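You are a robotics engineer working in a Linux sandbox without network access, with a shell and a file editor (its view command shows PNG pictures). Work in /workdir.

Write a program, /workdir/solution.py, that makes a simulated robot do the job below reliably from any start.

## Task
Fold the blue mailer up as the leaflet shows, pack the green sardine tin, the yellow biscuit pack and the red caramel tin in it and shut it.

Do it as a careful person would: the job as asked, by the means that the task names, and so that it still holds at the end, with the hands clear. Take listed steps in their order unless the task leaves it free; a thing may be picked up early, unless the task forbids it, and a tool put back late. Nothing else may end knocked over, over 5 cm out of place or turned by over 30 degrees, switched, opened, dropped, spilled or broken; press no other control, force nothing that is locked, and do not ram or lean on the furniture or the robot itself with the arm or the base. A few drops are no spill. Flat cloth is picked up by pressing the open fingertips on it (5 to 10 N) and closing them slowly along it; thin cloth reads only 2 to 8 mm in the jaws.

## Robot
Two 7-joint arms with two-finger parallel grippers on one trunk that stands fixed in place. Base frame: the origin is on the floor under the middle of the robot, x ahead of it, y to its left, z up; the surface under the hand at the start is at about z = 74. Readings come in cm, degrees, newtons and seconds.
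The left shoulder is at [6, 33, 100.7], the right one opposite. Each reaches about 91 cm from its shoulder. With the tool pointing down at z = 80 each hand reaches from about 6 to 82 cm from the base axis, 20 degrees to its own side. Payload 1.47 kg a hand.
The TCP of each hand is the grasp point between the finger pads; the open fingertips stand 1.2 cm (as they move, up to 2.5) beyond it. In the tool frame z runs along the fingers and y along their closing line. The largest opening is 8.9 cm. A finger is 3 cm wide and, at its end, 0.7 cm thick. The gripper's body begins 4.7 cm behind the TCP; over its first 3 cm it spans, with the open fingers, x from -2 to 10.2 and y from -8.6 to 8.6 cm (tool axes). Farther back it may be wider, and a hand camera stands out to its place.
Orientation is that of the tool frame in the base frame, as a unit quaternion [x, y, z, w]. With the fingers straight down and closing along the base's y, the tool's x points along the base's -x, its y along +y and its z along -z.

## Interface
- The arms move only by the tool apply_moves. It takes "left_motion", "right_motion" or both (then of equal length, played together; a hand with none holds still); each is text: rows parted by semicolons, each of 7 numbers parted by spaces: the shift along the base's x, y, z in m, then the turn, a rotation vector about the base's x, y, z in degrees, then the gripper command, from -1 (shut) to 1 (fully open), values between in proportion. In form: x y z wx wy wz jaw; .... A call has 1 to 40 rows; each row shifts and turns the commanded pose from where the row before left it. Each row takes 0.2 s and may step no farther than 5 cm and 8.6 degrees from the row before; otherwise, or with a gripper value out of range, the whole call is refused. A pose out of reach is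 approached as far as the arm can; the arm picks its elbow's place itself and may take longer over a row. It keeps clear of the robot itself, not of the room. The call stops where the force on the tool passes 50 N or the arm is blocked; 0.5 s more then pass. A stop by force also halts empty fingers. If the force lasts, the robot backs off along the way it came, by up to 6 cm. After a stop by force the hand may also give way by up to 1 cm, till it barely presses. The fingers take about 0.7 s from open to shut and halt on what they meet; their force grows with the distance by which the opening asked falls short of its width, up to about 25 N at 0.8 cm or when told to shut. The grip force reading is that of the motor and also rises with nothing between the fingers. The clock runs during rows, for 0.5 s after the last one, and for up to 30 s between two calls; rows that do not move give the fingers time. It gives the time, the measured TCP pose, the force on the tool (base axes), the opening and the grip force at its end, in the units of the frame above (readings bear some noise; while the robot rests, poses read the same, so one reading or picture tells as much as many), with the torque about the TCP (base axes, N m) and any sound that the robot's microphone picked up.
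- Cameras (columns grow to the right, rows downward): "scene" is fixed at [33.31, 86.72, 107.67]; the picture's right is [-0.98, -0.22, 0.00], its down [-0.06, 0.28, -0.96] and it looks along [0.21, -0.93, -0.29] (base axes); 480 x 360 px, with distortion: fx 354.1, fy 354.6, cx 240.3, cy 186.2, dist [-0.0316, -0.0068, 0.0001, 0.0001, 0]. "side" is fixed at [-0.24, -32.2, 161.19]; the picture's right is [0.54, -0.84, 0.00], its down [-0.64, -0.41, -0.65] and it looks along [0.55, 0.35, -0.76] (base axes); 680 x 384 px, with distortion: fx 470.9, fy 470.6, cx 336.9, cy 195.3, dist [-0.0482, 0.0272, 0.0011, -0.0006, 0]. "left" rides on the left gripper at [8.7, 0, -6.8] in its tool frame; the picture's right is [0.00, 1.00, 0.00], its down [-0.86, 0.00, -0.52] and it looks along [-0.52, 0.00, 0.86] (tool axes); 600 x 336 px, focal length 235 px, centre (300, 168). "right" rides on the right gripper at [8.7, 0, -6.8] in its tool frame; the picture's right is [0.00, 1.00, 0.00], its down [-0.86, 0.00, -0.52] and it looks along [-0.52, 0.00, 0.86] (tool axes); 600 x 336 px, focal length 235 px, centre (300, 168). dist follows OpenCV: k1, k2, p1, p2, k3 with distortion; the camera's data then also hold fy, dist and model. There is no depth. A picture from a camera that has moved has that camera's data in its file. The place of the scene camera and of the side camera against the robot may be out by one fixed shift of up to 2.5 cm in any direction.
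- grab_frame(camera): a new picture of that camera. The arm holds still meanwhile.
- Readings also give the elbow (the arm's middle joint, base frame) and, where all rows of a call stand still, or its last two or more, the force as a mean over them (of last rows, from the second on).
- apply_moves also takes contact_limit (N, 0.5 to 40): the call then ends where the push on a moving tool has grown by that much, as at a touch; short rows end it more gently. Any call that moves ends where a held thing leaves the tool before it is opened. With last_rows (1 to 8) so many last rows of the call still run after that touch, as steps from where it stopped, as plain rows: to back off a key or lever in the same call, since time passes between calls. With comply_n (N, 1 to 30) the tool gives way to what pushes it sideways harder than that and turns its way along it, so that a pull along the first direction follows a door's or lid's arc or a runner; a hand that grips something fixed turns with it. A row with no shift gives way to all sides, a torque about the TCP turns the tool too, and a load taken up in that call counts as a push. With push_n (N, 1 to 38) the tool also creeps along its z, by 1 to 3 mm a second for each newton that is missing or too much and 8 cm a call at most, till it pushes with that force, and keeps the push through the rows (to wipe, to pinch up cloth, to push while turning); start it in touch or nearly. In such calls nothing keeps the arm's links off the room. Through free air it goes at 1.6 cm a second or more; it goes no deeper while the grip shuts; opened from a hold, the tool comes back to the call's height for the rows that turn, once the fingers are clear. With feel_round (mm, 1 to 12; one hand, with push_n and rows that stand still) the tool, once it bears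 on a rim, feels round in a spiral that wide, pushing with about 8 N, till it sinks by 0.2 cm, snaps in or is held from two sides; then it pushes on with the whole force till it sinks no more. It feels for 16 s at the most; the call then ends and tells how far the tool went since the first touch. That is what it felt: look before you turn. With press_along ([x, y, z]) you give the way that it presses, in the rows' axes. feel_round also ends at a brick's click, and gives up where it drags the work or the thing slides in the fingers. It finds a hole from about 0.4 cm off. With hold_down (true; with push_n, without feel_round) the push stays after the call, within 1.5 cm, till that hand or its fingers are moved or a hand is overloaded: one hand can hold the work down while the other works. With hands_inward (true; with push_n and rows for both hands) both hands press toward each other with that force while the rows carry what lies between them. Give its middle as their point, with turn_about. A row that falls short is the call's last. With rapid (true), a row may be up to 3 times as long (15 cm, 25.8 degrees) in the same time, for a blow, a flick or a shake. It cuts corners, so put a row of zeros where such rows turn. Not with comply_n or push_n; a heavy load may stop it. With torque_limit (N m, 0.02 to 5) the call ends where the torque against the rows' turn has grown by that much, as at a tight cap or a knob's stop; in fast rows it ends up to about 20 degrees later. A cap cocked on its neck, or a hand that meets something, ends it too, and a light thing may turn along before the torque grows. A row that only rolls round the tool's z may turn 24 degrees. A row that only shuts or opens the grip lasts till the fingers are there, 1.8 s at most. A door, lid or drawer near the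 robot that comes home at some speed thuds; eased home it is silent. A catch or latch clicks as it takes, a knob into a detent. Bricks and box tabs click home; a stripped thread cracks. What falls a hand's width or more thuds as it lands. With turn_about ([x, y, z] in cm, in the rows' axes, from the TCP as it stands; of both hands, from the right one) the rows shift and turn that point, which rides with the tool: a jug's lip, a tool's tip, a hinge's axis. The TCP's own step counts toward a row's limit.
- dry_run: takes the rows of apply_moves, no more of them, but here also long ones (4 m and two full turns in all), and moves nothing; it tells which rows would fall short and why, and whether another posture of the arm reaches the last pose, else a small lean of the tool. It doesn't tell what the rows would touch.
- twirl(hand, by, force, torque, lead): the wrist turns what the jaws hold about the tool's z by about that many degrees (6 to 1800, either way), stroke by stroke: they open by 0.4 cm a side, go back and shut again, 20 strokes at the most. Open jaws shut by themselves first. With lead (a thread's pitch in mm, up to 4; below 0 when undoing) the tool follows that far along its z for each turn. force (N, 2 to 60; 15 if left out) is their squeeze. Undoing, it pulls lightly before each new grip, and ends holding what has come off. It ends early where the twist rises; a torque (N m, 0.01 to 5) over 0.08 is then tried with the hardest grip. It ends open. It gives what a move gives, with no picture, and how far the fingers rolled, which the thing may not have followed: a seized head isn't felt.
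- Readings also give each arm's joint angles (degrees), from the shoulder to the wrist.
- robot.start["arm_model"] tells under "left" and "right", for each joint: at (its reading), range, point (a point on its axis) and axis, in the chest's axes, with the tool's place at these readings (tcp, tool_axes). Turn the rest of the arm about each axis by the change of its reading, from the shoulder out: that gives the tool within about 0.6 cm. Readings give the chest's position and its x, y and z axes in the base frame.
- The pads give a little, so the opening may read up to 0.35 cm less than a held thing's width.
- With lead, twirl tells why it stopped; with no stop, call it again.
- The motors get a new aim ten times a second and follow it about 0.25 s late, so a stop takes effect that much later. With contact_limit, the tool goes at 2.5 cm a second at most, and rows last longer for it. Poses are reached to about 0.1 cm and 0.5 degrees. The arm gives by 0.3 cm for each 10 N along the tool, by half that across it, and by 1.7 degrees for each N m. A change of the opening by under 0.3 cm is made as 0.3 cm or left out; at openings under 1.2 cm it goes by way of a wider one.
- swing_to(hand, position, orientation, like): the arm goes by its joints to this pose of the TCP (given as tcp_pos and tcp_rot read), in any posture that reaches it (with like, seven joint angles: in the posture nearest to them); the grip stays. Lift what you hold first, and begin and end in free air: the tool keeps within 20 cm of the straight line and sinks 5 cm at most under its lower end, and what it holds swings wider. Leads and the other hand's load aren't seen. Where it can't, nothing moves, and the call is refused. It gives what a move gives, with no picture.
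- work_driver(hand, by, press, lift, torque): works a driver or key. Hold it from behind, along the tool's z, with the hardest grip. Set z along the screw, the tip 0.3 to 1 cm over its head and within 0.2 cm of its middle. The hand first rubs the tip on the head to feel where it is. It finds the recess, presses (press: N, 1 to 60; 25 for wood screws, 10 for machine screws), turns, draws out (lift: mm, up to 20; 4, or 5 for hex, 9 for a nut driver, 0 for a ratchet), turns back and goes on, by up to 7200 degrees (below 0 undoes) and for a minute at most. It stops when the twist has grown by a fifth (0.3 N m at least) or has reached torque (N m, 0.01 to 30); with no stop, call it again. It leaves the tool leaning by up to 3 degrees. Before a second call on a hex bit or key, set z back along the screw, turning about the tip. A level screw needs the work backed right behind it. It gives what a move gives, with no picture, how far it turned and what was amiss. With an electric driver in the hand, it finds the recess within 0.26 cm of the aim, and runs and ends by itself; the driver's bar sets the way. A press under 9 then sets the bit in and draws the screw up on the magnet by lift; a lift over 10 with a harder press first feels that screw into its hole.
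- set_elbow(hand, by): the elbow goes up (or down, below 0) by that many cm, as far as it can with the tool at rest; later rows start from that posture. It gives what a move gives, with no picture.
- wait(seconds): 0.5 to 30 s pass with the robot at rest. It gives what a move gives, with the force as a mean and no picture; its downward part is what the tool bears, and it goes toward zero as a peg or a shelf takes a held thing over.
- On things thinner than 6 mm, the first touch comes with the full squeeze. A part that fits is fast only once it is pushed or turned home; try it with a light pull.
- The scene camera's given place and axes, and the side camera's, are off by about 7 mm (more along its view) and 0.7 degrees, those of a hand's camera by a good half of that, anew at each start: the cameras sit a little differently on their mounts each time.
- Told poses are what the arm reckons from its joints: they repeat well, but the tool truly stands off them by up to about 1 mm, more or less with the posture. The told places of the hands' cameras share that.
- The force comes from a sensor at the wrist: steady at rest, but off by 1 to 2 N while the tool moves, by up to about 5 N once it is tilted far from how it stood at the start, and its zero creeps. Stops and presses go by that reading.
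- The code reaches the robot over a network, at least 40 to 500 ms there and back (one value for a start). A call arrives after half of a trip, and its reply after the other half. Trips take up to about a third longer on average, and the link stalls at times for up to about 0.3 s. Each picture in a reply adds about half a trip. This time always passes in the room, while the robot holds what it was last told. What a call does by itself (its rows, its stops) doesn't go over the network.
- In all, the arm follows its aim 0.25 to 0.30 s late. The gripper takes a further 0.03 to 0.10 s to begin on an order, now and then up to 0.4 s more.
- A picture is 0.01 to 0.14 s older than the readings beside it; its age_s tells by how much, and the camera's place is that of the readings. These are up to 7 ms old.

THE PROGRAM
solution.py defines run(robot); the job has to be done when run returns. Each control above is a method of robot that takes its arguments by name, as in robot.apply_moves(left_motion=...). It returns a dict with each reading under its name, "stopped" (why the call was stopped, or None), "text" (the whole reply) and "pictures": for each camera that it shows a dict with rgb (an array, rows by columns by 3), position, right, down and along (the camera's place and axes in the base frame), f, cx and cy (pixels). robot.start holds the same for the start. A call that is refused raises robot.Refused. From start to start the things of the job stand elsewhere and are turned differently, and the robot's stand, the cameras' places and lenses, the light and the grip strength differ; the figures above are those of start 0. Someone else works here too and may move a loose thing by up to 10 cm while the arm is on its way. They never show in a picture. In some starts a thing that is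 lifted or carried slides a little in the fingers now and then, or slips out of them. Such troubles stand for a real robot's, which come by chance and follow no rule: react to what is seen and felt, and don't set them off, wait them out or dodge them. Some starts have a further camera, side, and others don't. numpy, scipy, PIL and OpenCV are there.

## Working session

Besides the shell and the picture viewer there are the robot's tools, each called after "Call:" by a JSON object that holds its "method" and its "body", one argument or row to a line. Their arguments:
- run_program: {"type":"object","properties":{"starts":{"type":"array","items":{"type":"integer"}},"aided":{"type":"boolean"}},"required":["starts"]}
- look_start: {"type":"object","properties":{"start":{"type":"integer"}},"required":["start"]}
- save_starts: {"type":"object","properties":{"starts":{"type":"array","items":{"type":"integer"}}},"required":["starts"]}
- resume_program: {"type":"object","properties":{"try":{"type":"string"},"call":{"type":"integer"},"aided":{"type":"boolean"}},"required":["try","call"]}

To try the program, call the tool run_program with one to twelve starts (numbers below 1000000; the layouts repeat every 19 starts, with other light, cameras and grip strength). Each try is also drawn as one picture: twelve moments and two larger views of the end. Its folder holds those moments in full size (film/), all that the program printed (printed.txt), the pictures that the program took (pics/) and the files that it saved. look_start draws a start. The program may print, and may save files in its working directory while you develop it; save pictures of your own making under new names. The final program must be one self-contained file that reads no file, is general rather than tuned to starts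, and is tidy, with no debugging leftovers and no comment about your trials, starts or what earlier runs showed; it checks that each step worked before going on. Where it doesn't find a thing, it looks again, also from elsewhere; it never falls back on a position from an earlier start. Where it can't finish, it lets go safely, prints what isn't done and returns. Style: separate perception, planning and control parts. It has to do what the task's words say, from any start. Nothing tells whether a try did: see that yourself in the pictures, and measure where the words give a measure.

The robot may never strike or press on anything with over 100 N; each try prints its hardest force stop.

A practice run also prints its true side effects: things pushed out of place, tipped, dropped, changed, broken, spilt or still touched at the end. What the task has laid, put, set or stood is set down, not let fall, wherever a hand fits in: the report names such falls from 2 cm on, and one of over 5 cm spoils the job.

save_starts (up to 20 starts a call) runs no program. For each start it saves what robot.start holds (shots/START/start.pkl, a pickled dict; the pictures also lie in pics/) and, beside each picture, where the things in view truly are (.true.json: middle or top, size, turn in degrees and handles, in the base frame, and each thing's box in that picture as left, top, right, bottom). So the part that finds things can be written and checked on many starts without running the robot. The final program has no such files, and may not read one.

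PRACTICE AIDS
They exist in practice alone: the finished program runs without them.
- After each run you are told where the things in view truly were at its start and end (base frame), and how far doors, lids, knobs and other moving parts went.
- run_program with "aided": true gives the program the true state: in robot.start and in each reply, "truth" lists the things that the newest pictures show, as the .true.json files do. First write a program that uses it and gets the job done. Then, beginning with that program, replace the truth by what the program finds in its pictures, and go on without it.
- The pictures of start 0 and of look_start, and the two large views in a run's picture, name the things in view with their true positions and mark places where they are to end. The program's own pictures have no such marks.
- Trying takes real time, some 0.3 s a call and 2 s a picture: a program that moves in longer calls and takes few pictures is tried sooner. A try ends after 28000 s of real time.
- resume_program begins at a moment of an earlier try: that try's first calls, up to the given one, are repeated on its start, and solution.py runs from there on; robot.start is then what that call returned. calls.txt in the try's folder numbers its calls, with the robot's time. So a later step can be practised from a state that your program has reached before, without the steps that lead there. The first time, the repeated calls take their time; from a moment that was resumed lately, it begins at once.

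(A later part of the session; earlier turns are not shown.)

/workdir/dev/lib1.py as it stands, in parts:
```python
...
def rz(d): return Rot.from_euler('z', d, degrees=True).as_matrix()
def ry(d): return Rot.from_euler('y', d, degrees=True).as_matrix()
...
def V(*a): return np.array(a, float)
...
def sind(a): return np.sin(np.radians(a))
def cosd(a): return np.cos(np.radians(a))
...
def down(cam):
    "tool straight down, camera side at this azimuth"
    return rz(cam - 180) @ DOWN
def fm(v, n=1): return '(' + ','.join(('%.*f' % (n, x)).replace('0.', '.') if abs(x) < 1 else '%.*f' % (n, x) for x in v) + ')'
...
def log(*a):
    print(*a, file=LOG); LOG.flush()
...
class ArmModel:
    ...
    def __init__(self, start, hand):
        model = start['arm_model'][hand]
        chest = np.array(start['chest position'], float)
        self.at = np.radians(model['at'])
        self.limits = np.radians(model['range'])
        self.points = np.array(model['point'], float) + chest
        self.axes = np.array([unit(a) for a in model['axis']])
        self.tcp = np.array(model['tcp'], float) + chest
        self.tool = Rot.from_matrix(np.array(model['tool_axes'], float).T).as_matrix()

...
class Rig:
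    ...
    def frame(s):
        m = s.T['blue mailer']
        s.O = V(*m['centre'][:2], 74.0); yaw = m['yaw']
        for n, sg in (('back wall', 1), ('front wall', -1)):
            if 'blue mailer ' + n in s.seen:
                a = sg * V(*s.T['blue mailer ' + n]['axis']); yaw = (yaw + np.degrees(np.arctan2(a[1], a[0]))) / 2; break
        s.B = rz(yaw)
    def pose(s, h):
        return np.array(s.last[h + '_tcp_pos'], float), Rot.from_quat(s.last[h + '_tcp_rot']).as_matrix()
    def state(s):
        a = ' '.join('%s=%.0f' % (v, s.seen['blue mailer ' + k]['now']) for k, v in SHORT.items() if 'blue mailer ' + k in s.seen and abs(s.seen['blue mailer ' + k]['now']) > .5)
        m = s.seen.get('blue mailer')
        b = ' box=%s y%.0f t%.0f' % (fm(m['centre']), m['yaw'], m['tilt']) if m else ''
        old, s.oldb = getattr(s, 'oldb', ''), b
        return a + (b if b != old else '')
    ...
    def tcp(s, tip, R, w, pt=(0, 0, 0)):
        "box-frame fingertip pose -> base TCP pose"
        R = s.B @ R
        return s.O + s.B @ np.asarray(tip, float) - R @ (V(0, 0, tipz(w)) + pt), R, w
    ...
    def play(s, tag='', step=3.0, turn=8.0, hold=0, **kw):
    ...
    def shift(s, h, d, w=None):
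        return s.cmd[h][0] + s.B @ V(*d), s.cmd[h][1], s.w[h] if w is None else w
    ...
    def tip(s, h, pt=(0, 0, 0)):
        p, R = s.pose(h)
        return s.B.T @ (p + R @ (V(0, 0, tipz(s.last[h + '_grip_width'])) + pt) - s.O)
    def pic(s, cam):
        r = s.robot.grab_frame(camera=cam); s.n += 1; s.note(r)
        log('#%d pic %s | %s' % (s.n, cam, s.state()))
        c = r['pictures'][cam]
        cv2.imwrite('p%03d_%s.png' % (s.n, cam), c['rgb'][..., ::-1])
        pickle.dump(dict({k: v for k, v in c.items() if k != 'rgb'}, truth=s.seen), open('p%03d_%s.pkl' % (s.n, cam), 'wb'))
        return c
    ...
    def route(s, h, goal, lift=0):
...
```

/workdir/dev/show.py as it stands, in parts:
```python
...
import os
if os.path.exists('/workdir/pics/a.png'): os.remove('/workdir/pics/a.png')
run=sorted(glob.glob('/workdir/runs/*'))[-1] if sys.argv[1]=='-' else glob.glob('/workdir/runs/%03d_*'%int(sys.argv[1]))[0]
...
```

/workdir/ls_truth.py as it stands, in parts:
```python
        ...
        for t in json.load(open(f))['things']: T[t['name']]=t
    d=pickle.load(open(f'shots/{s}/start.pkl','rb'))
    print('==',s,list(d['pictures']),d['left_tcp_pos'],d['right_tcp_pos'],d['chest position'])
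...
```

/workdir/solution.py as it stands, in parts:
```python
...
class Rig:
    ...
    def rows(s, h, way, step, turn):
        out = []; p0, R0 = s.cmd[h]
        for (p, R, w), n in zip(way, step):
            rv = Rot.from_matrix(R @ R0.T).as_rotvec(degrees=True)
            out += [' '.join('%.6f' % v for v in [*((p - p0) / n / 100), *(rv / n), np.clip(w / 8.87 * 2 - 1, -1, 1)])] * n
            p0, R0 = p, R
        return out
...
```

```bash
cd /workdir; cat dev/lib1.py > solution.py; cat >> solution.py <<'E'
def main(robot):
    g = Rig(robot, 5)
    for name, RR, w, pt, load in [('back', ry(3) @ down(-90), 0, V(0, -.65, 0), .35), ('pad', ry(3) @ down(-90), 8.87, V(0, -4.43, 0), .35),
                                  ('pad6', ry(3.5) @ down(-90), 7, V(0, -3.5, 0), .2), ('side', down(180), 0, V(1.55, 0, 0), .35)]:
        g.frame()
        g.play(name, right=g.route('right', g.tcp((27.2, 0, 4), RR, w, pt)), hold=1)
        g.play('touch', right=g.tcp((27.2, 0, -1), RR, w, pt), contact_limit=3, step=.3)
        z = g.tip('right', pt)[2] + .03
        r0 = 15.53 - load
        g.play('load', right=g.tcp((10.82 + r0, 0, z), RR, w, pt), step=.25, hold=1)
        log(g.tip('right', pt))
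        def at(a): return g.tcp((10.82 + r0 * cosd(a), 0, z + r0 * sind(a)), RR, w, pt)
        g.play('arc', right=[at(a) for a in range(1, 5, 1)])
        g.pic('side')
        g.play('arc', right=[at(a) for a in range(6, 11, 2)])
        g.pic('side')
        g.play('back', right=g.shift('right', (2, 0, 0)), step=.5, hold=2)
E
```

```text
(no output)
```

Call:
{"method": "resume_program", "body": {
  "try": "008_start7",
  "call": 5,
  "aided": true
}}

```text
start 7: the program ran to its end; ended at 82 s after 32 calls; force stops 0; side effects: gift mailer is still touched; picture: runs/017_start7/film.png
truly, at the start (base frame, cm): blue mailer middle [53.8, 21.2, 74.1], turned -96.0 degrees; green sardine tin middle [47.0, -22.1, 76.0], turned -68.0 degrees; blue mailer inside top [54.2, 21.2, 74.3], turned -96.0 degrees; yellow biscuit pack middle [55.8, -18.5, 76.0], turned -68.0 degrees; red caramel tin middle [64.4, -15.0, 76.0], turned -68.0 degrees; blue mailer front wall middle [43.5, 22.4, 74.1], turned to 0.0 degrees (shut 90.0, open 0.0); blue mailer right front ear middle [42.2, 8.9, 74.1], turned to -0.0 degrees (shut 90.0, open 0.0); goods board middle [56.2, -18.3, 74.5], turned -68.0 degrees; blue mailer right outer wall middle [52.3, 6.7, 74.1], turned to 0.0 degrees (shut 90.0, open 0.0); blue mailer right wall top middle [51.8, 2.7, 74.1], turned to 0.0 degrees (shut 90.0, open 0.0); blue mailer right inner wall middle [51.4, -1.3, 74.1], turned to 0.0 degrees (shut 90.0, open 0.0); blue mailer left front ear middle [45.1, 35.8, 74.1], turned to -0.0 degrees (shut 90.0, open 0.0); blue mailer back wall middle [64.2, 20.1, 74.1], turned to -0.0 degrees (shut 90.0, open 0.0); blue mailer right back ear middle [62.6, 6.7, 74.1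], turned to 0.0 degrees (shut 90.0, open 0.0); blue mailer left outer wall middle [55.4, 35.8, 74.1], turned to 0.0 degrees (shut 90.0, open 0.0); blue mailer left wall top middle [55.8, 39.8, 74.1], turned to 0.0 degrees (shut 90.0, open 0.0)
truly, at the end (base frame, cm): blue mailer middle [53.9, 21.3, 74.1], turned -96.0 degrees; green sardine tin middle [47.0, -22.1, 76.0], turned -68.0 degrees; blue mailer inside top [54.3, 21.2, 74.3], turned -96.0 degrees; yellow biscuit pack middle [55.8, -18.5, 76.0], turned -68.0 degrees; red caramel tin middle [64.4, -15.0, 76.0], turned -68.0 degrees; blue mailer right inner wall middle [51.5, -1.3, 74.2], turned to 0.4 degrees (shut 90.0, open 0.0); blue mailer left outer wall middle [55.5, 35.8, 74.2], turned to 0.0 degrees (shut 90.0, open 0.0); blue mailer left back ear middle [65.6, 33.6, 74.2], turned to 0.0 degrees (shut 90.0, open 0.0); blue mailer back wall middle [64.3, 20.1, 74.1], turned to 0.0 degrees (shut 90.0, open 0.0); blue mailer right wall top middle [51.9, 2.7, 74.2], turned to 0.2 degrees (shut 90.0, open 0.0); blue mailer left wall top middle [55.9, 39.8, 74.2], turned to -0.0 degrees (shut 90.0, open 0.0); goods board middle [56.2, -18.3, 74.5], turned -68.0 degrees; blue mailer left front ear middle [45.2, 35.8, 74.2], turned to 0.0 degrees (shut 90.0, open 0.0); blue mailer front wall middle [43.6, 22.4, 74.2], turned to 0.0 degrees (shut 90.0, open 0.0); blue mailer right outer wall middle [52.3, 6.7, 74.2], turned to 0.0 degrees (shut 90.0, open 0.0); blue mailer left inner wall middle [56.4, 43.8, 74.2], turned to -0.0 degrees (shut 90.0, open 0.0)
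truly, parts that move: blue mailer front wall turns from 90 (shut) to 0 (open) degrees: 0 at the start, 0 to 0 on the way, 0 at the end; blue mailer right front ear turns from 90 (shut) to 0 (open) degrees: -0 at the start, -0 to -0 on the way, 0 at the end; blue mailer right outer wall turns from 90 (shut) to 0 (open) degrees: 0 at the start, 0 to 6 on the way, 0 at the end; blue mailer right wall top turns from 90 (shut) to 0 (open) degrees: 0 at the start, 0 to 5.5 on the way, 0.2 at the end; blue mailer right inner wall turns from 90 (shut) to 0 (open) degrees: 0 at the start, 0 to 5.3 on the way, 0.4 at the end; blue mailer left front ear turns from 90 (shut) to 0 (open) degrees: -0 at the start, -0 to -0 on the way, 0 at the end; blue mailer back wall turns from 90 (shut) to 0 (open) degrees: -0 at the start, -0 to -0 on the way, 0 at the end; blue mailer right back ear turns from 90 (shut) to 0 (open) degrees: 0 at the start, 0 to 0 on the way, 0 at the end
```

```bash
cd /workdir; ./L 200
```

```text
#6 back t=24 r:(26.6,-.0,4.0) e(-.00,-.01,.01) f(-.2,-.2,.5) l:f(0,-7,25) | box=(53.8,21.2,74.1) y-96 t0 
#7 touch t=28 r:(26.6,-.0,.1) e(.05,-.03,1.11) f(.1,.1,.7) l:f(0,-7,24) | box=(53.9,21.2,74.1) y-96 t0 ["stopped in row 16 (right hand): TOUCH"]
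#8 load t=30 r:(25.3,-.0,.2) e(-.03,-.00,.01) f(.1,-.1,.2) l:f(1,-7,24) | 
[ 2.59752501e+01 -5.64555939e-03 1.54665282e-01]
#9 arc t=32 r:(25.2,.0,1.2) e(-.12,.03,.01) f(.2,-.2,.1) l:f(1,-7,24) | 
#10 pic side | 
#11 arc t=34 r:(25.1,.0,2.8) e(-.03,.04,-.01) f(-.5,-.1,.1) l:f(0,-7,24) | 
#12 pic side | 
#13 back t=37 r:(27.1,.0,2.8) e(-.06,.04,.00) f(-.1,.2,.4) l:f(1,-6,24) | 
#14 pad t=39 r:(22.7,.0,4.2) e(-.04,.02,.01) f(-.2,-.0,.0) l:f(1,-6,24) | 
#15 touch t=43 r:(22.8,.0,.1) e(-.01,.01,.87) f(-.2,-.2,.5) l:f(1,-6,24) | ["stopped in row 16 (right hand): TOUCH"]
#16 load t=45 r:(21.9,.1,.1) e(.31,.05,-.03) f(5.4,-1.2,2.4) l:f(1,-5,24) | 
[26.30929978 0.03172341 -0.11729956]
#17 arc t=47 r:(21.8,.0,1.1) e(.27,.04,-.12) f(4.5,1.0,.2) l:f(1,-6,24) | ro=2 rt=2 ri=2 
#18 pic side | ro=2 rt=2 ri=2
#19 arc t=49 r:(21.6,.1,2.7) e(.26,.07,-.09) f(3.9,.9,.5) l:f(1,-6,24) | ro=4 rt=6 ri=5 
#20 pic side | ro=4 rt=6 ri=5
#21 back t=52 r:(23.3,.1,2.8) e(-.02,.07,-.01) f(-.3,-.4,.3) l:f(1,-5,24) | 
#22 pad6 t=53 r:(23.7,.1,4.2) e(-.01,.06,.02) f(-.2,.1,.0) l:f(1,-5,24) | 
#23 touch t=57 r:(23.7,.0,.2) e(-.00,.02,.95) f(-.1,-.2,-.1) l:f(1,-5,24) | ["stopped in row 16 (right hand): TOUCH"]
#24 load t=59 r:(22.8,.1,.1) e(.14,.04,-.05) f(3.1,.0,.6) l:f(1,-5,24) | 
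[26.29467541 0.03667366 -0.08415717]
#25 arc t=61 r:(22.8,.1,1.1) e(.14,.06,-.16) f(2.6,.2,.0) l:f(1,-5,24) | ro=2 rt=2 ri=1 
#26 pic side | ro=2 rt=2 ri=2
#27 arc t=63 r:(22.5,.1,2.8) e(.08,.04,-.03) f(2.5,.2,.0) l:f(1,-5,24) | ro=6 rt=4 ri=4 
#28 pic side | ro=6 rt=4 ri=4
#29 back t=66 r:(24.4,.0,2.9) e(-.02,.05,.05) f(.1,.3,.2) l:f(1,-5,24) | 
#30 side t=69 r:(28.8,.1,4.1) e(.02,.07,.06) f(.0,-.1,.1) l:f(1,-5,24) | 
#31 touch t=74 r:(28.7,.1,-.1) e(-.03,.07,.86) f(.2,.0,.7) l:f(1,-5,24) | box=(53.9,21.3,74.1) y-96 t0 ["stopped in row 16 (right hand): TOUCH"]
#32 load t=76 r:(27.9,-.1,-.1) e(.30,-.05,-.03) f(3.6,-.4,.7) l:f(1,-4,24) | 
[26.30039513 -0.05769329 -0.13838222]
#33 arc t=77 r:(27.8,-.0,.8) e(.29,-.03,-.12) f(4.2,.3,.1) l:f(1,-4,24) | ro=2 rt=1 ri=1 
#34 pic side | ro=2 rt=1 ri=1
#35 arc t=80 r:(27.6,-.0,2.4) e(.25,-.01,-.10) f(4.0,.1,.6) l:f(1,-4,24) | ro=5 rt=5 ri=4 
#36 pic side | ro=5 rt=5 ri=4
#37 back t=82 r:(29.4,-.0,2.5) e(.09,-.02,-.01) f(-.2,.1,.3) l:f(1,-4,24) | 
```

```bash
cd /workdir; cat > dev/topdown.py <<'E'
import pickle,numpy as np,cv2
def proj(c,P):
    d=P-np.array(c['position']); z=d@np.array(c['along']); x=d@np.array(c['right'])/z; y=d@np.array(c['down'])/z
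    r2=x*x+y*y
    k=c.get('dist',[0]*5); s=1+k[0]*r2+k[1]*r2*r2
    u=c['f']*x*s+c['cx']; v=c.get('fy',c['f'])*y*s+c['cy']
    bad=(z<1)|(r2>2.2); u[bad]=-9; v[bad]=-9
    return u.astype('f4'),v.astype('f4')
S=3; xs=np.arange(110,5,-1/S); ys=np.arange(75,-55,-1/S)
X,Y=np.meshgrid(xs,ys,indexing='ij'); P=np.dstack([X,Y,X*0+74])
ims=[]
for s in range(19):
    st=pickle.load(open(f'shots/{s}/start.pkl','rb')); out=np.zeros(P.shape,'u1')
    for cam in ('side','scene'):
        c=st['pictures'][cam]; u,v=proj(c,P)
        im=cv2.remap(c['rgb'],u,v,cv2.INTER_LINEAR); ok=(u>0)&(v>0)&(u<c['rgb'].shape[1]-1)&(v<c['rgb'].shape[0]-1)
        out[ok]=im[ok]
    out=out[...,::-1].copy()
    for x in range(20,110,20): cv2.line(out,(0,int((110-x)*S)),(out.shape[1],int((110-x)*S)),(255,255,255),1); cv2.putText(out,str(x),(0,int((110-x)*S)),0,.4,(0,255,255))
    for y in range(-40,75,20): cv2.line(out,(int((75-y)*S),0),(int((75-y)*S),out.shape[0]),(255,255,255) if y else (0,0,255),1)
    cv2.putText(out,str(s),(25,20),0,.7,(0,0,255),2); ims.append(out)
ims.append(ims[0]*0)
cv2.imwrite('pics/a.png',np.vstack([np.hstack(ims[i:i+5]) for i in range(0,20,5)]))
E
python3 dev/topdown.py; python3 - <<'E'
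import json,glob,numpy as np
for s in range(19):
    T={}
    for f in glob.glob(f'/workdir/shots/{s}/pics/*.true.json'):
        t=json.load(open(f))
        for x in (t if isinstance(t,list) else t['things']): T[x['name']]=x
    m,b=T['blue mailer'],T['goods board']
    a=np.radians(b['yaw']); e=abs(np.sin(a))*7.5+abs(np.cos(a))*15
    print(s,m['centre'][:2],m['yaw'],b['centre'][:2],b['yaw'],'ymax %.0f'%(b['centre'][1]+e), [n for n in T if 'mailer' not in n and n.split()[0] not in('green','red','yellow','goods')])
E
```

```text
0 [38.5, 15.3] -113.0 [52.6, -30.7] 23.0 ymax -14 []
1 [34.1, 29.2] -95.0 [45.9, -11.1] 99.0 ymax -1 []
2 [37.1, 21.6] -106.0 [41.1, -23.6] -79.0 ymax -13 []
3 [45.6, 15.3] -42.0 [52.6, -29.3] 64.0 ymax -16 []
4 [45.2, 1.8] -125.0 [43.4, -37.0] -53.0 ymax -22 []
5 [38.6, 23.3] -72.0 [46.6, -22.8] 31.0 ymax -6 []
6 [45.3, 34.0] -109.0 [51.1, -11.3] -144.0 ymax 5 []
7 [53.8, 21.2] -96.0 [56.2, -18.3] -68.0 ymax -6 []
8 [48.8, 22.8] -125.0 [52.7, -28.0] 138.0 ymax -12 []
9 [44.1, 11.0] -110.0 [57.5, -32.5] 127.0 ymax -17 []Traceback (most recent call last):
  File "<stdin>", line 7, in <module>
KeyError: 'goods board'
```

View /workdir/pics/a.png

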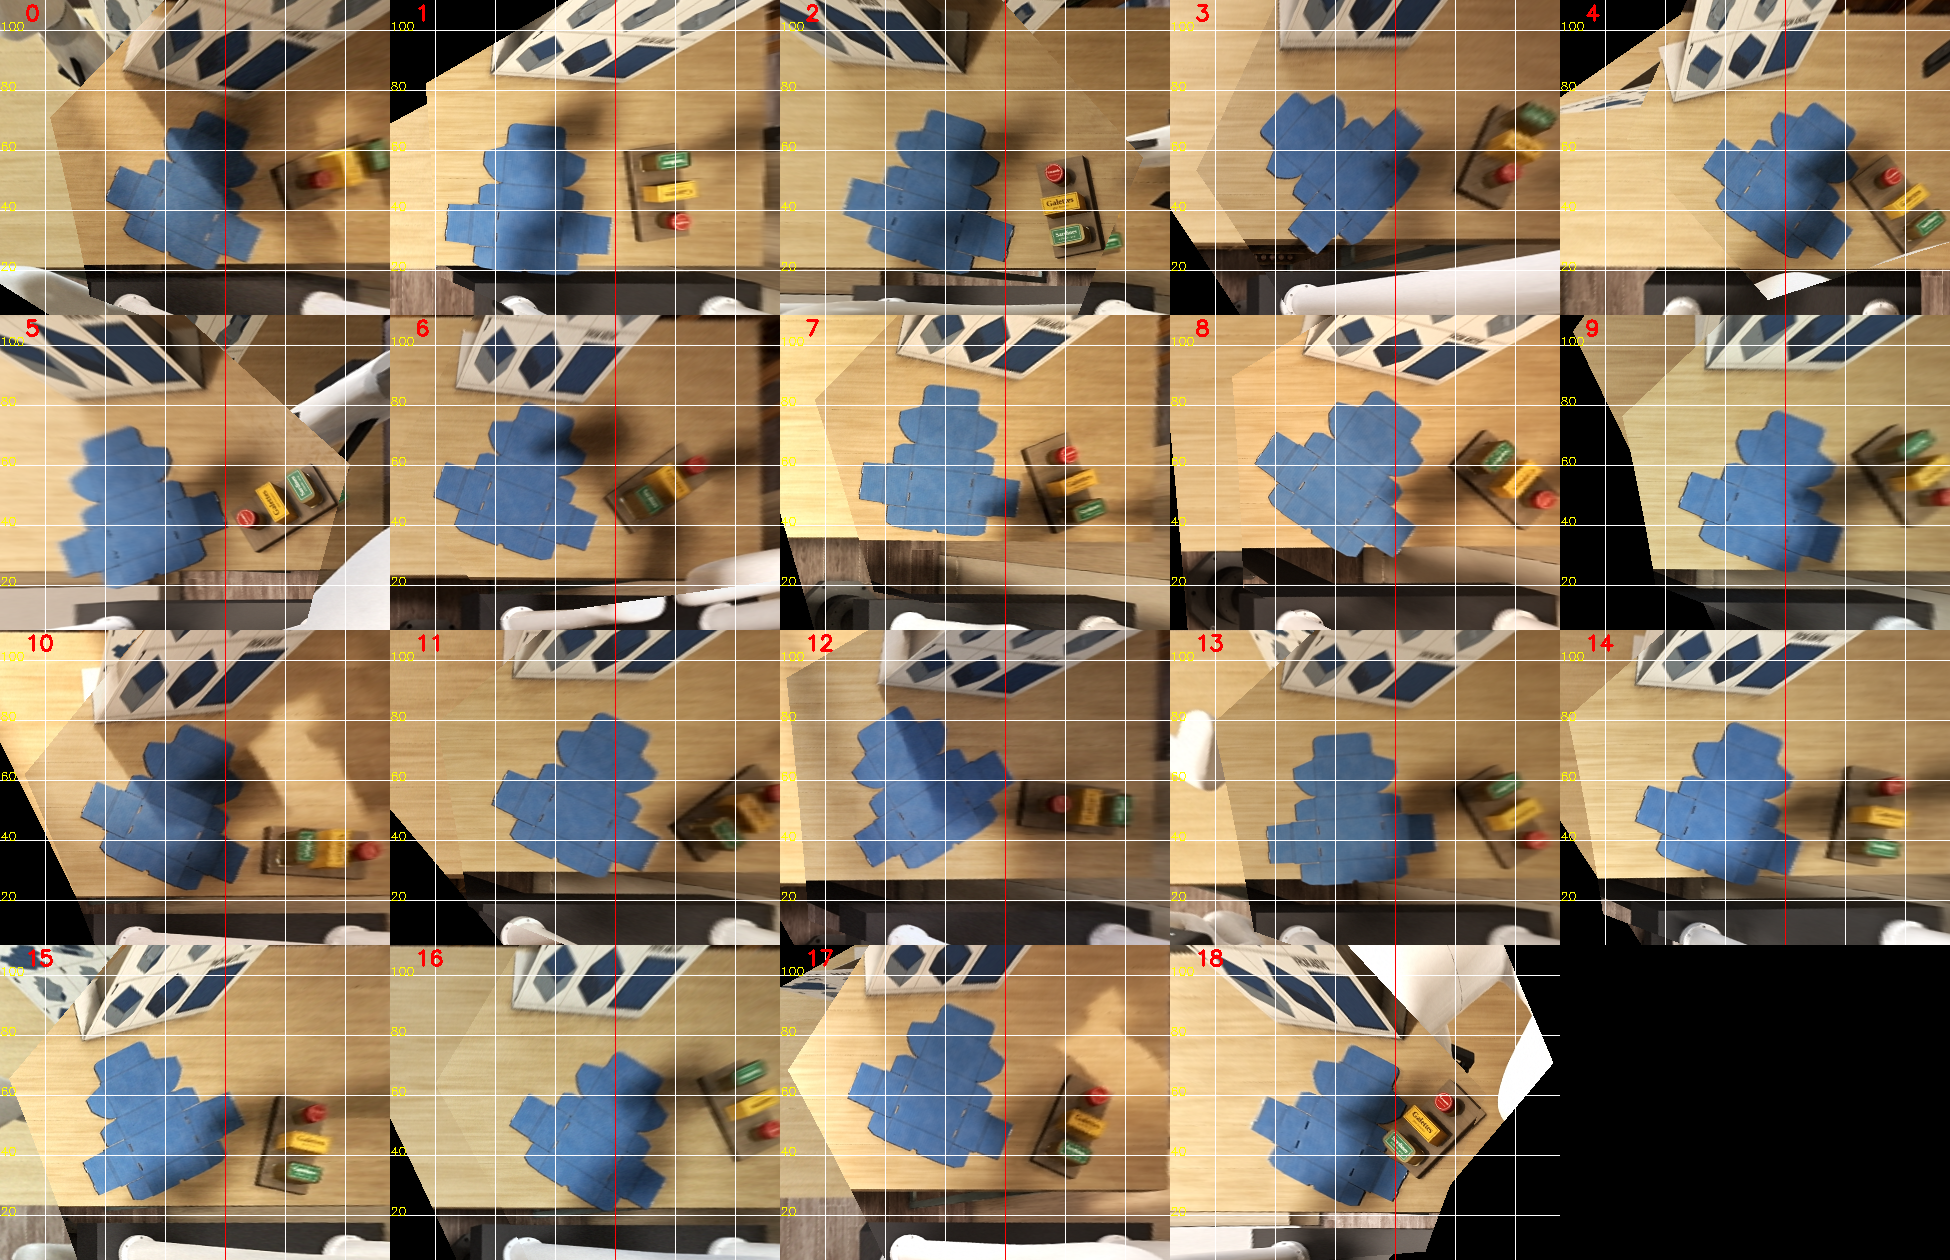

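```bash
cd /workdir; python3 - <<'E'
s=open('dev/lib1.py').read()
s=s.replace('''        m = s.T['blue mailer']
        s.O = V(*m['centre'][:2], 74.0); yaw = m['yaw']
        for n, sg in (('back wall', 1), ('front wall', -1)):
            if 'blue mailer ' + n in s.seen:
                a = sg * V(*s.T['blue mailer ' + n]['axis']); yaw = (yaw + np.degrees(np.arctan2(a[1], a[0]))) / 2; break
        s.B = rz(yaw)
''','''        P, Q = [], []
        for n, q in (('back wall', (0, 6.65)), ('front wall', (0, -6.65)), ('right outer wall', (10.82, 0)), ('left outer wall', (-10.82, 0))):
            if 'blue mailer ' + n in s.seen: P.append(s.seen['blue mailer ' + n]['pivot'][:2]); Q.append(q)
        m = s.seen.get('blue mailer')
        if m: P.append(m['centre'][:2]); Q.append((0, 0))
        if not P: log('  no frame'); s.O = getattr(s, 'O', V(*s.T['blue mailer']['centre'][:2], 74.) if 'blue mailer' in s.T else V(40, 10, 74)); s.B = getattr(s, 'B', rz(-90)); return
        p = np.array(P) @ [1, 1j]; q = np.array(Q) @ [1, 1j]
        e = ((p - p.mean()) * np.conj(q - q.mean())).sum()
        for n, sg in (('back wall', 1), ('front wall', -1), ('right outer wall', 1j), ('left outer wall', -1j)):
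            if 'blue mailer ' + n in s.seen: e += 30 * sg * (np.array(s.seen['blue mailer ' + n]['axis'][:2]) @ [1, 1j])
        if m: e += 30 * np.exp(1j * np.radians(m['yaw']))
        e /= abs(e); o = p.mean() - e * q.mean()
        s.O = V(o.real, o.imag, 74.0); s.B = rz(np.degrees(np.angle(e)))
''')
s+='''
    def G(s, tip, cam, az=0, lean=0, w=0, pt=(0, 0, 0), m=1):
        "box-frame pose of a finger point; m=-1 mirrors it to the left side"
        tip = V(*tip); pt = V(*pt)
        if m < 0: tip[0] *= -1; pt[1] *= -1; cam = 180 - cam; az = 180 - az
        return s.tcp(tip, Rot.from_rotvec(V(-sind(az), cosd(az), 0) * lean, degrees=True).as_matrix() @ down(cam), w, pt)
    def up(s, h, z, w=None):
        p, R = s.cmd[h]
        return V(p[0], p[1], max(p[2], 74 + z)), R, s.w[h] if w is None else w
    def go(s, h, goal, z, tag='go'):
        "up to height z, across, down"
        top = s.up(h, z, None); keep = s.cmd[h]; s.cmd[h] = top[:2]
        way = s.route(h, (V(*goal[0][:2], max(goal[0][2], 74 + z)), goal[1], goal[2])); s.cmd[h] = keep
        return s.play(tag, step=4, **{h: [top] + way + [goal]})
    def press(s, h, n=20):
        s.play('touch', contact_limit=4, step=.4, **{h: s.shift(h, (0, 0, -2.5))})
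        s.play('press', push_n=n, hold_down=True, press_along=[0, 0, -1], hold=5, **{h: s.shift(h, (0, 0, 0))})
    def see(s):
        s.pic('side'); a = dict(s.seen); s.pic('scene'); s.seen = {**a, **s.seen}; s.frame(); log('   =', s.state(), fm(s.O, 2))
'''
open('dev/lib2.py','w').write(s)
E
cat > dev/steps.py <<'E'

def drag(g, h, x, y, yaw=-90):
    g.go(h, g.G((0, 0, 1.5), 90, w=8.87), 10)
    g.play('touch', contact_limit=4, step=.4, **{h: g.shift(h, (0, 0, -2.5))})
    p, R = g.cmd[h]; T = rz(yaw) @ g.B.T
    g.play('press', push_n=12, press_along=[0, 0, -1], hold=3, **{h: g.shift(h, (0, 0, 0))})
    p, R = g.cmd[h]
    g.play('drag', push_n=12, press_along=[0, 0, -1], step=.8, turn=3, **{h: (V(x, y, 74) + T @ (p - g.O), T @ R, 8.87)})
    g.play('up', **{h: g.up(h, 10)})

def hinge_pt(theta, r, off):
    "outward distance from the hinge and height of a point r along a panel and off behind its mid-plane"
    return r * cosd(theta) + off * sind(theta), .15 + r * sind(theta) - off * cosd(theta)

def fold_front(g, top):
    g.go('right', g.G((7, 2.6, 1.5), 90, 0, 25), 12); g.press('right')
    pt = (1.55, 0, 0); X = -6
    def at(th, r, off, lean):
        d, z = hinge_pt(th, r, off)
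        return g.G((X, -6.65 - d, z), 90, 270, lean, 0, pt)
    def edge(th, lean, over):
        "the wall's edge lies 'over' up the finger's side"
        d, z = hinge_pt(th, 7.5, .15)
        return g.G((X, -6.65 - d, z), 90, 270, lean, 0, (1.55, 0, -over))
    g.go('left', g.G((X, -15.3, -2), 90, 270, 30, 0, pt), 10)
    g.play('F', step=1, left=[edge(th, 30, 1.5) for th in range(-6, 55, 6)])
    g.play('F', step=1, left=[edge(th, 30 - (th - 55) * .75, 1.5) for th in range(60, 91, 6)])
    g.play('F', step=1, left=[at(th, 6.2, .15, 0) for th in range(96, top + 1, 6)])
    g.robot.wait(seconds=4); g.n += 1
    g.play('Fhold', left=g.shift('left', (0, 0, 0)))
    g.play('Fback', step=1.5, left=[at(th, 6.5, .15, 0) for th in range(top, 89, -10)] + [edge(70, 10, 1.5)])
    g.play('up', left=g.up('left', 14), right=g.up('right', 14))

def fold_back(g, top):
    g.go('right', g.G((22.5, 0, 1.5), 180, 0, 15, 8.87), 14); g.press('right', 25)
    pt = (-1.55, 0, 0); X = 2; L = 27.25
    g.go('left', g.G((X, 6.65 + L + .8, 1.2), 90, pt=pt), 14)
    g.play('touch', contact_limit=3, step=.3, left=g.shift('left', (0, 0, -2.5)))
    z = g.tip('left', pt)[2] + .03
    def edge(th, r, over): return g.G((X, 6.65 + r * cosd(th), z + r * sind(th) - over), 90, pt=pt)
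    g.play('load', step=.25, hold=1, left=edge(0, L - .25, 0))
    g.play('B', left=[edge(th, L - .25 - .012 * th, 0) for th in (1, 2, 3, 5, 7, 9, 12, 15)])
    g.play('B', left=[edge(th, L - .25 - .012 * th, 0) for th in range(18, 46, 3)])
    g.play('B', left=[edge(th, L - .8 - (th - 45) * .04, 0) for th in range(50, 91, 5)])
    def at(th, r, lean=0):
        d, z = hinge_pt(th, r, .15)
        return g.G((X, 6.65 + d, z), 90, 90, lean, pt=pt)
    g.play('B', left=[at(th, 24.5) for th in range(95, 126, 5)])
    g.play('slide', step=2, left=at(122, 6.3))
    g.play('B', step=1, left=[at(th, 6.3) for th in range(126, top + 1, 6)])
    g.robot.wait(seconds=4); g.n += 1
    g.play('Bhold', left=g.shift('left', (0, 0, 0)))
    g.play('Bback', step=2, left=[at(122, 6.3), at(120, 25)] + [at(th, 25) for th in range(110, 55, -10)])
E
cat > X <<'E'
#!/bin/bash
cat /workdir/dev/lib2.py /workdir/dev/steps.py - > /workdir/solution.py
E
chmod +x X; ./X <<'E'
def main(robot):
    g = Rig(robot)
    drag(g, 'left', 38, 13); g.see()
    g.play('away', left=g.shift('left', (-10, 0, 5)))
    fold_front(g, 132); g.see()
    fold_back(g, 132); g.see()
E
```

```text
(no output)
```

Call:
{"method": "run_program", "body": {
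  "starts": [13],
  "aided": true
}}

```text
start 13: the program ran to its end; ended at 26 s after 12 calls; force stops 0; side effects: gift mailer is still touched; picture: runs/018_start13/film.png
truly, at the start (base frame, cm): blue mailer middle [39.9, 15.7, 74.1], turned -86.0 degrees; green sardine tin middle [55.2, -25.9, 76.0], turned 120.0 degrees; blue mailer inside top [40.3, 15.7, 74.3], turned -86.0 degrees; yellow biscuit pack middle [47.0, -30.7, 76.0], turned 120.0 degrees; red caramel tin middle [38.9, -35.3, 76.0], turned 120.0 degrees; blue mailer back wall middle [50.3, 16.4, 74.1], turned to -0.0 degrees (shut 90.0, open 0.0); blue mailer right back ear middle [51.1, 2.9, 74.1], turned to 0.0 degrees (shut 90.0, open 0.0); blue mailer right outer wall middle [40.9, 1.1, 74.1], turned to 0.0 degrees (shut 90.0, open 0.0); blue mailer front wall middle [29.5, 14.9, 74.1], turned to 0.0 degrees (shut 90.0, open 0.0); blue mailer right wall top middle [41.2, -3.0, 74.1], turned to 0.0 degrees (shut 90.0, open 0.0); blue mailer lid middle [60.5, 17.1, 74.1], turned to -0.0 degrees (shut 90.0, open 0.0); blue mailer left back ear middle [49.2, 29.8, 74.1], turned to 0.0 degrees (shut 90.0, open 0.0); blue mailer left outer wall middle [38.9, 30.2, 74.1], turned to 0.0 degrees (shut 90.0, open 0.0); goods board middle [46.5, -30.9, 74.5], turned 120.0 degrees; blue mailer right front ear middle [30.6, 1.5, 74.1], turned to -0.0 degrees (shut 90.0, open 0.0); blue mailer right lid wing middle [61.4, 4.6, 74.1], turned to 0.0 degrees (shut 90.0, open 0.0)
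truly, at the end (base frame, cm): blue mailer middle [38.8, 13.7, 74.1], turned -87.0 degrees; green sardine tin middle [55.2, -25.9, 76.0], turned 120.0 degrees; blue mailer inside top [39.2, 13.7, 74.3], turned -87.0 degrees; yellow biscuit pack middle [47.0, -30.7, 76.0], turned 120.0 degrees; red caramel tin middle [38.9, -35.3, 76.0], turned 120.0 degrees; blue mailer right outer wall middle [39.7, -0.9, 74.2], turned to 0.0 degrees (shut 90.0, open 0.0); blue mailer right back ear middle [49.9, 0.8, 74.2], turned to 0.0 degrees (shut 90.0, open 0.0); blue mailer right wall top middle [39.9, -4.9, 74.2], turned to 0.0 degrees (shut 90.0, open 0.0); blue mailer back wall middle [49.2, 14.3, 74.2], turned to 0.0 degrees (shut 90.0, open 0.0); blue mailer front wall middle [28.5, 13.1, 74.2], turned to 0.0 degrees (shut 90.0, open 0.0); blue mailer left front ear middle [27.8, 26.6, 74.2], turned to 0.0 degrees (shut 90.0, open 0.0); blue mailer right front ear middle [29.3, -0.3, 74.2], turned to 0.0 degrees (shut 90.0, open 0.0); blue mailer right inner wall middle [40.1, -9.0, 74.2], turned to -0.0 degrees (shut 90.0, open 0.0); blue mailer right lid wing middle [60.2, 2.4, 74.2], turned to 0.0 degrees (shut 90.0, open 0.0); blue mailer left outer wall middle [38.0, 28.3, 74.2], turned to 0.0 degrees (shut 90.0, open 0.0); blue mailer lid middle [59.5, 14.9, 74.2], turned to -0.0 degrees (shut 90.0, open 0.0)
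truly, parts that move: blue mailer back wall turns from 90 (shut) to 0 (open) degrees: -0 at the start, -0 to -0 on the way, 0 at the end; blue mailer right back ear turns from 90 (shut) to 0 (open) degrees: 0 at the start, 0 to 0 on the way, 0 at the end; blue mailer right outer wall turns from 90 (shut) to 0 (open) degrees: 0 at the start, 0 to 0 on the way, 0 at the end; blue mailer front wall turns from 90 (shut) to 0 (open) degrees: 0 at the start, 0 to 0 on the way, 0 at the end; blue mailer right wall top turns from 90 (shut) to 0 (open) degrees: 0 at the start, 0 to 0 on the way, 0 at the end; blue mailer lid turns from 90 (shut) to 0 (open) degrees: -0 at the start, -0 to -0 on the way, -0 at the end; blue mailer left back ear turns from 90 (shut) to 0 (open) degrees: 0 at the start, 0 to 0 on the way, 0 at the end; blue mailer left outer wall turns from 90 (shut) to 0 (open) degrees: 0 at the start, 0 to 0 on the way, 0 at the end
```

```bash
cd /workdir; ./L 220
```

```text
#1 go t=6 l:(-.2,-.0,1.6) e(-.16,-.03,.06) f(.6,.4,.2) | box=(39.9,15.7,74.1) y-86 t0 
#2 touch t=8 l:(-.2,-.1,.3) e(-.16,-.12,1.31) f(.5,-.0,.8) | box=(39.9,15.6,74.1) y-86 t0 ["stopped in row 5 (left hand): TOUCH"]
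#3 press t=9 l:(-.2,-.1,.3) e(.00,.00,-.03) f(-1.5,-3.4,10.4) | 
#4 drag t=11 l:(2.3,-1.7,.2) e(-.03,.48,-.07) f(-3.2,2.3,10.5) | box=(38.8,13.6,74.1) y-87 t0 
#5 up t=12 l:(2.4,-2.1,8.3) e(.03,-.42,-.46) f(.0,.1,-.6) | box=(38.7,13.6,74.2) y-87 t0 
#6 pic side | 
#7 pic scene | 
 = (38.72,13.60,74.00)
#8 away t=14 l:(-9.6,-.8,13.3) e(.02,-.39,-.51) f(.2,.1,.2) | 
#9 go t=20 r:(6.8,2.6,1.4) e(-.16,-.04,-.06) f(.0,.4,.6) | 
#10 touch t=21 r:(6.9,2.6,.5) e(-.10,-.03,1.50) f(.6,.4,1.4) | box=(38.7,13.6,74.1) y-87 t0 ["stopped in row 5 (right hand): TOUCH"]
#11 press t=23 r:(6.9,2.7,.3) e(-.02,.08,-.17) f(5.8,-5.7,20.4) | box=(38.8,13.7,74.1) y-87 t0 
 route margin left -9.8 [ 63. -75. 31. 191. 1. 54. 77.]
#12 go t=26 l:(-6.8,-13.5,8.3) e(-.78,3.35,11.23) f(.4,-.0,.1) r:f(4,-4,19) | ['left hand out of reach, approached as far as the arm can: row 7 (row 7: joint 4 at its end (1 is at the shoulder); short by 1.3 cm and 2.0 d
HALT
```

```bash
cd /workdir; ./X <<'E'
def main(robot):
    g = Rig(robot); g.B = rz(-90); g.O = V(0, 0, 74)
    import re
    for h, cam in (('right', 90), ('right', 0), ('left', 90), ('left', 180)):
        if h == 'right': pass
        for y in (0, 10, 20, 30):
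            out = []
            for x in (17, 21, 25, 29):
                keep = g.cmd[h]
                way = g.route(h, g.G((-y, x, 12), cam))
                way = way[3::4] + way[-1:]
                n = len(way)
                way += [g.G((-y, x, -1.5), cam, 270, l) for l in range(0, 51, 5)]
                r = robot.dry_run(**{h + '_motion': ';'.join(g.rows(h, way, [1] * len(way), 0))})
                t = r['text']
                m = re.search(r'row (\d+)', t)
                out.append('%s:%s' % (x, 'ok' if not m else '%d %s' % ((int(m.group(1)) - n - 1) * 5, 'body' if 'body' in t else 'j4' if 'joint 4' in t else t[m.start():m.start()+70])))
                if y == 10 and x == 21 and cam == 0: log(t[:600])
            log(h, cam, 'y', y, out)
        if h == 'right' and cam == 90: pass
        if h == 'right' and cam == 0: g.play('', right=g.shift('right', (10, 0, 0)))
E
sed -i 's/^    import re$/    import re; g.play("", left=g.shift("left", (-25, -10, 5)))/' solution.py
```

```text
(no output)
```

Call:
{"method": "run_program", "body": {
  "starts": [13]
}}

```text
start 13: the program ran to its end; ended at 10 s after 66 calls; force stops 0; side effects: none; picture: runs/019_start13/film.png
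truly, at the start (base frame, cm): blue mailer middle [39.9, 15.7, 74.1], turned -86.0 degrees; green sardine tin middle [55.2, -25.9, 76.0], turned 120.0 degrees; blue mailer inside top [40.3, 15.7, 74.3], turned -86.0 degrees; yellow biscuit pack middle [47.0, -30.7, 76.0], turned 120.0 degrees; red caramel tin middle [38.9, -35.3, 76.0], turned 120.0 degrees; blue mailer back wall middle [50.3, 16.4, 74.1], turned to -0.0 degrees (shut 90.0, open 0.0); blue mailer right back ear middle [51.1, 2.9, 74.1], turned to 0.0 degrees (shut 90.0, open 0.0); blue mailer right outer wall middle [40.9, 1.1, 74.1], turned to 0.0 degrees (shut 90.0, open 0.0); blue mailer front wall middle [29.5, 14.9, 74.1], turned to 0.0 degrees (shut 90.0, open 0.0); blue mailer right wall top middle [41.2, -3.0, 74.1], turned to 0.0 degrees (shut 90.0, open 0.0); blue mailer lid middle [60.5, 17.1, 74.1], turned to -0.0 degrees (shut 90.0, open 0.0); blue mailer left back ear middle [49.2, 29.8, 74.1], turned to 0.0 degrees (shut 90.0, open 0.0); blue mailer left outer wall middle [38.9, 30.2, 74.1], turned to 0.0 degrees (shut 90.0, open 0.0); goods board middle [46.5, -30.9, 74.5], turned 120.0 degrees; blue mailer right front ear middle [30.6, 1.5, 74.1], turned to -0.0 degrees (shut 90.0, open 0.0); blue mailer right lid wing middle [61.4, 4.6, 74.1], turned to 0.0 degrees (shut 90.0, open 0.0)
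truly, at the end (base frame, cm): blue mailer middle [39.9, 15.7, 74.1], turned -86.0 degrees; green sardine tin middle [55.2, -25.9, 76.0], turned 120.0 degrees; blue mailer inside top [40.3, 15.7, 74.3], turned -86.0 degrees; yellow biscuit pack middle [47.0, -30.7, 76.0], turned 120.0 degrees; red caramel tin middle [38.9, -35.3, 76.0], turned 120.0 degrees; blue mailer left inner wall middle [38.3, 38.3, 74.1], turned to 0.0 degrees (shut 90.0, open 0.0); goods board middle [46.5, -30.9, 74.5], turned 120.0 degrees; blue mailer left wall top middle [38.6, 34.3, 74.1], turned to 0.0 degrees (shut 90.0, open 0.0); blue mailer left outer wall middle [38.9, 30.2, 74.1], turned to 0.0 degrees (shut 90.0, open 0.0); blue mailer left front ear middle [28.7, 28.4, 74.1], turned to -0.0 degrees (shut 90.0, open 0.0); blue mailer left back ear middle [49.2, 29.8, 74.1], turned to 0.0 degrees (shut 90.0, open 0.0); blue mailer front wall middle [29.5, 14.9, 74.1], turned to 0.0 degrees (shut 90.0, open 0.0); blue mailer left lid wing middle [59.7, 29.6, 74.1], turned to 0.0 degrees (shut 90.0, open 0.0); blue mailer back wall middle [50.3, 16.4, 74.1], turned to -0.0 degrees (shut 90.0, open 0.0); blue mailer right inner wall middle [41.5, -7.0, 74.1], turned to 0.0 degrees (shut 90.0, open 0.0)
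truly, parts that move: blue mailer back wall turns from 90 (shut) to 0 (open) degrees: -0 at the start, -0 to -0 on the way, -0 at the end; blue mailer right back ear turns from 90 (shut) to 0 (open) degrees: 0 at the start, 0 to 0 on the way, 0 at the end; blue mailer right outer wall turns from 90 (shut) to 0 (open) degrees: 0 at the start, 0 to 0 on the way, 0 at the end; blue mailer front wall turns from 90 (shut) to 0 (open) degrees: 0 at the start, 0 to 0 on the way, 0 at the end; blue mailer right wall top turns from 90 (shut) to 0 (open) degrees: 0 at the start, 0 to 0 on the way, 0 at the end; blue mailer lid turns from 90 (shut) to 0 (open) degrees: -0 at the start, -0 to -0 on the way, -0 at the end; blue mailer left back ear turns from 90 (shut) to 0 (open) degrees: 0 at the start, 0 to 0 on the way, 0 at the end; blue mailer left outer wall turns from 90 (shut) to 0 (open) degrees: 0 at the start, 0 to 0 on the way, 0 at the end
```

```bash
cd /workdir; ./L 700
```

```text
 no frame
#1 t=3 l:(-38.1,34.3,32.3) e(-.03,-.04,-.01) f(.0,.4,.0) | 
right 90 y 0 ['17:0 body', '21:ok', '25:ok', '29:ok']
right 90 y 10 ['17:0 body', '21:ok', '25:ok', '29:ok']
right 90 y 20 ['17:0 body', '21:35 row 14, 15, 16, 17 (row 14: the arm would meet the other arm; short by', '25:ok', '29:ok']
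right 90 y 30 ['17:-5 row 6, 7, 8, 9, 10, 11, 12, 13, 14, 15, 16, 17 (row 6: the arm would m', '21:15 row 10, 11, 12, 13, 14, 15, 16, 17 (row 10: the arm would meet the oth', '25:20 row 11, 12, 13, 14, 15, 16, 17 (row 11: the arm would meet the other a', '29:30 row 13, 14, 15, 16, 17 (row 13: the arm would meet the other arm; shor']
right 0 y 0 ['17:0 body', '21:0 body', '25:35 body', '29:45 body']
right hand would fall short: row 10, 11, 12, 13, 14, 15, 16, 17, 18, 19, 20 (row 10: the arm would meet the robot's body; short by 0.7 cm and 0.0 degrees; no clear posture reaches the last pose from here)
right 0 y 10 ['17:0 body', '21:0 body', '25:35 body', '29:40 body']
 route margin right 2.4 [ 64. 19. 16. 107. -6. 54. 173.]
right 0 y 20 ['17:0 body', '21:0 body', '25:35 body', '29:40 body']
 route margin right 4.6 [ 79. 38. 1. 78. -1. 65. 170.]
right 0 y 30 ['17:-5 row 9, 10, 11, 12, 13, 14, 15, 16, 17, 18, 19, 20 (row 9: the arm woul', '21:0 row 10, 11, 12, 13, 14, 15, 16, 17, 18, 19, 20 (row 10: the arm would ', '25:20 row 14, 15, 16, 17, 18, 19, 20 (row 14: the arm would meet the other a', '29:30 row 16, 17, 18, 19, 20 (row 16: the arm would meet the other arm; shor']
#2 t=7 r:(36.6,37.8,31.4) e(-.02,.00,.01) f(.1,-.2,.4) | 
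left 90 y 0 ['17:0 body', '21:ok', '25:ok', '29:ok']
left 90 y 10 ['17:0 body', '21:ok', '25:ok', '29:ok']
left 90 y 20 ['17:0 row 7, 8, 9, 10, 11, 12, 13, 14, 15, 16, 17 (row 7: joint 2, 4 at its ', '21:15 j4', '25:ok', '29:ok']
 route margin left 0.4 [ -9. -101. 22. 181. 22. 100. -9.]
 route margin left 3.2 [ -8. -80. 20. 178. 20. 82. -7.]
left 90 y 30 ['17:-5 body', '21:0 row 7, 8, 9, 10, 11, 12, 13, 14, 15, 16, 17 (row 7: joint 2, 4 at its ', '25:10 j4', '29:30 body']
left 180 y 0 ['17:0 body', '21:0 body', '25:35 body', '29:45 body']
left 180 y 10 ['17:0 body', '21:0 body', '25:20 body', '29:45 body']
left 180 y 20 ['17:0 j4', '21:0 body', '25:20 j4', '29:20 body']
 route margin left 2.6 [ -29. -110. 34. 178. 35. 111. 62.]
left 180 y 30 ['17:-10 body', '21:0 body', '25:10 j4', '29:30 j4']
```

```bash
cd /workdir; ./X <<'E'
def main(robot):
    g = Rig(robot, 3)
    for n, step in ((5, .8), (12, .8), (25, .8), (12, 2.5), (12, .3)):
        for d, a in (((-6, 0, 0), 0), ((3, 0, 0), 25), ((3, 0, 0), -25)):
            g.frame(); O0, B0 = g.O, g.B; p, R = g.pose('left')
            D = rz(-90) @ V(*d)
            g.play('drag', push_n=n, press_along=[0, 0, -1], step=step, turn=min(8, step * 4), left=(g.cmd['left'][0] + D, rz(a) @ g.cmd['left'][1], 8.87))
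            g.frame(); p1, R1 = g.pose('left')
            log('  >', n, step, 'hand', fm(p1 - p), round(Rot.from_matrix(R1 @ R.T).as_rotvec(degrees=True)[2]), 'blank', fm(g.O - O0), round(Rot.from_matrix(g.B @ B0.T).as_rotvec(degrees=True)[2]), 'f', fm(g.last['left_force']))
E
```

```text
(no output)
```

Call:
{"method": "resume_program", "body": {
  "try": "018_start13",
  "call": 3,
  "aided": true
}}

```text
start 13: the program ran to its end; ended at 46 s after 15 calls; force stops 0; side effects: gift mailer is still touched; picture: runs/020_start13/film.png
truly, at the start (base frame, cm): blue mailer middle [39.9, 15.7, 74.1], turned -86.0 degrees; green sardine tin middle [55.2, -25.9, 76.0], turned 120.0 degrees; blue mailer inside top [40.3, 15.7, 74.3], turned -86.0 degrees; yellow biscuit pack middle [47.0, -30.7, 76.0], turned 120.0 degrees; red caramel tin middle [38.9, -35.3, 76.0], turned 120.0 degrees; blue mailer back wall middle [50.3, 16.4, 74.1], turned to -0.0 degrees (shut 90.0, open 0.0); blue mailer right back ear middle [51.1, 2.9, 74.1], turned to 0.0 degrees (shut 90.0, open 0.0); blue mailer right outer wall middle [40.9, 1.1, 74.1], turned to 0.0 degrees (shut 90.0, open 0.0); blue mailer front wall middle [29.5, 14.9, 74.1], turned to 0.0 degrees (shut 90.0, open 0.0); blue mailer right wall top middle [41.2, -3.0, 74.1], turned to 0.0 degrees (shut 90.0, open 0.0); blue mailer lid middle [60.5, 17.1, 74.1], turned to -0.0 degrees (shut 90.0, open 0.0); blue mailer left back ear middle [49.2, 29.8, 74.1], turned to 0.0 degrees (shut 90.0, open 0.0); blue mailer left outer wall middle [38.9, 30.2, 74.1], turned to 0.0 degrees (shut 90.0, open 0.0); goods board middle [46.5, -30.9, 74.5], turned 120.0 degrees; blue mailer right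 front ear middle [30.6, 1.5, 74.1], turned to -0.0 degrees (shut 90.0, open 0.0); blue mailer right lid wing middle [61.4, 4.6, 74.1], turned to 0.0 degrees (shut 90.0, open 0.0)
truly, at the end (base frame, cm): blue mailer middle [41.9, 25.6, 74.1], turned -92.0 degrees; green sardine tin middle [55.2, -25.9, 76.0], turned 120.0 degrees; blue mailer inside top [42.3, 25.6, 74.3], turned -92.0 degrees; yellow biscuit pack middle [47.0, -30.7, 76.0], turned 120.0 degrees; red caramel tin middle [38.9, -35.3, 76.0], turned 120.0 degrees; blue mailer right outer wall middle [41.3, 11.0, 74.2], turned to 0.0 degrees (shut 90.0, open 0.0); blue mailer right front ear middle [31.1, 12.6, 74.2], turned to 0.0 degrees (shut 90.0, open 0.0); blue mailer right wall top middle [41.1, 7.0, 74.2], turned to 0.0 degrees (shut 90.0, open 0.0); blue mailer front wall middle [31.5, 26.1, 74.2], turned to 0.0 degrees (shut 90.0, open 0.0); blue mailer right back ear middle [51.6, 11.7, 74.2], turned to 0.0 degrees (shut 90.0, open 0.0); blue mailer back wall middle [52.3, 25.2, 74.2], turned to 0.0 degrees (shut 90.0, open 0.0); blue mailer right inner wall middle [40.9, 2.9, 74.2], turned to -0.0 degrees (shut 90.0, open 0.0); blue mailer left outer wall middle [42.5, 40.2, 74.2], turned to 0.0 degrees (shut 90.0, open 0.0); blue mailer right lid wing middle [62.0, 12.2, 74.2], turned to 0.0 degrees (shut 90.0, open 0.0); blue mailer left front ear middle [32.2, 39.6, 74.2], turned to 0.0 degrees (shut 90.0, open 0.0); blue mailer lid middle [62.5, 24.8, 74.2], turned to -0.0 degrees (shut 90.0, open 0.0)
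truly, parts that move: blue mailer back wall turns from 90 (shut) to 0 (open) degrees: -0 at the start, -0 to -0 on the way, 0 at the end; blue mailer right back ear turns from 90 (shut) to 0 (open) degrees: 0 at the start, 0 to 0 on the way, 0 at the end; blue mailer right outer wall turns from 90 (shut) to 0 (open) degrees: 0 at the start, 0 to 0 on the way, 0 at the end; blue mailer front wall turns from 90 (shut) to 0 (open) degrees: 0 at the start, 0 to 0.1 on the way, 0 at the end; blue mailer right wall top turns from 90 (shut) to 0 (open) degrees: 0 at the start, 0 to 0 on the way, 0 at the end; blue mailer lid turns from 90 (shut) to 0 (open) degrees: -0 at the start, -0 to -0 on the way, -0 at the end; blue mailer left back ear turns from 90 (shut) to 0 (open) degrees: 0 at the start, 0 to 0 on the way, 0 at the end; blue mailer left outer wall turns from 90 (shut) to 0 (open) degrees: 0 at the start, 0 to 0 on the way, 0 at the end
```

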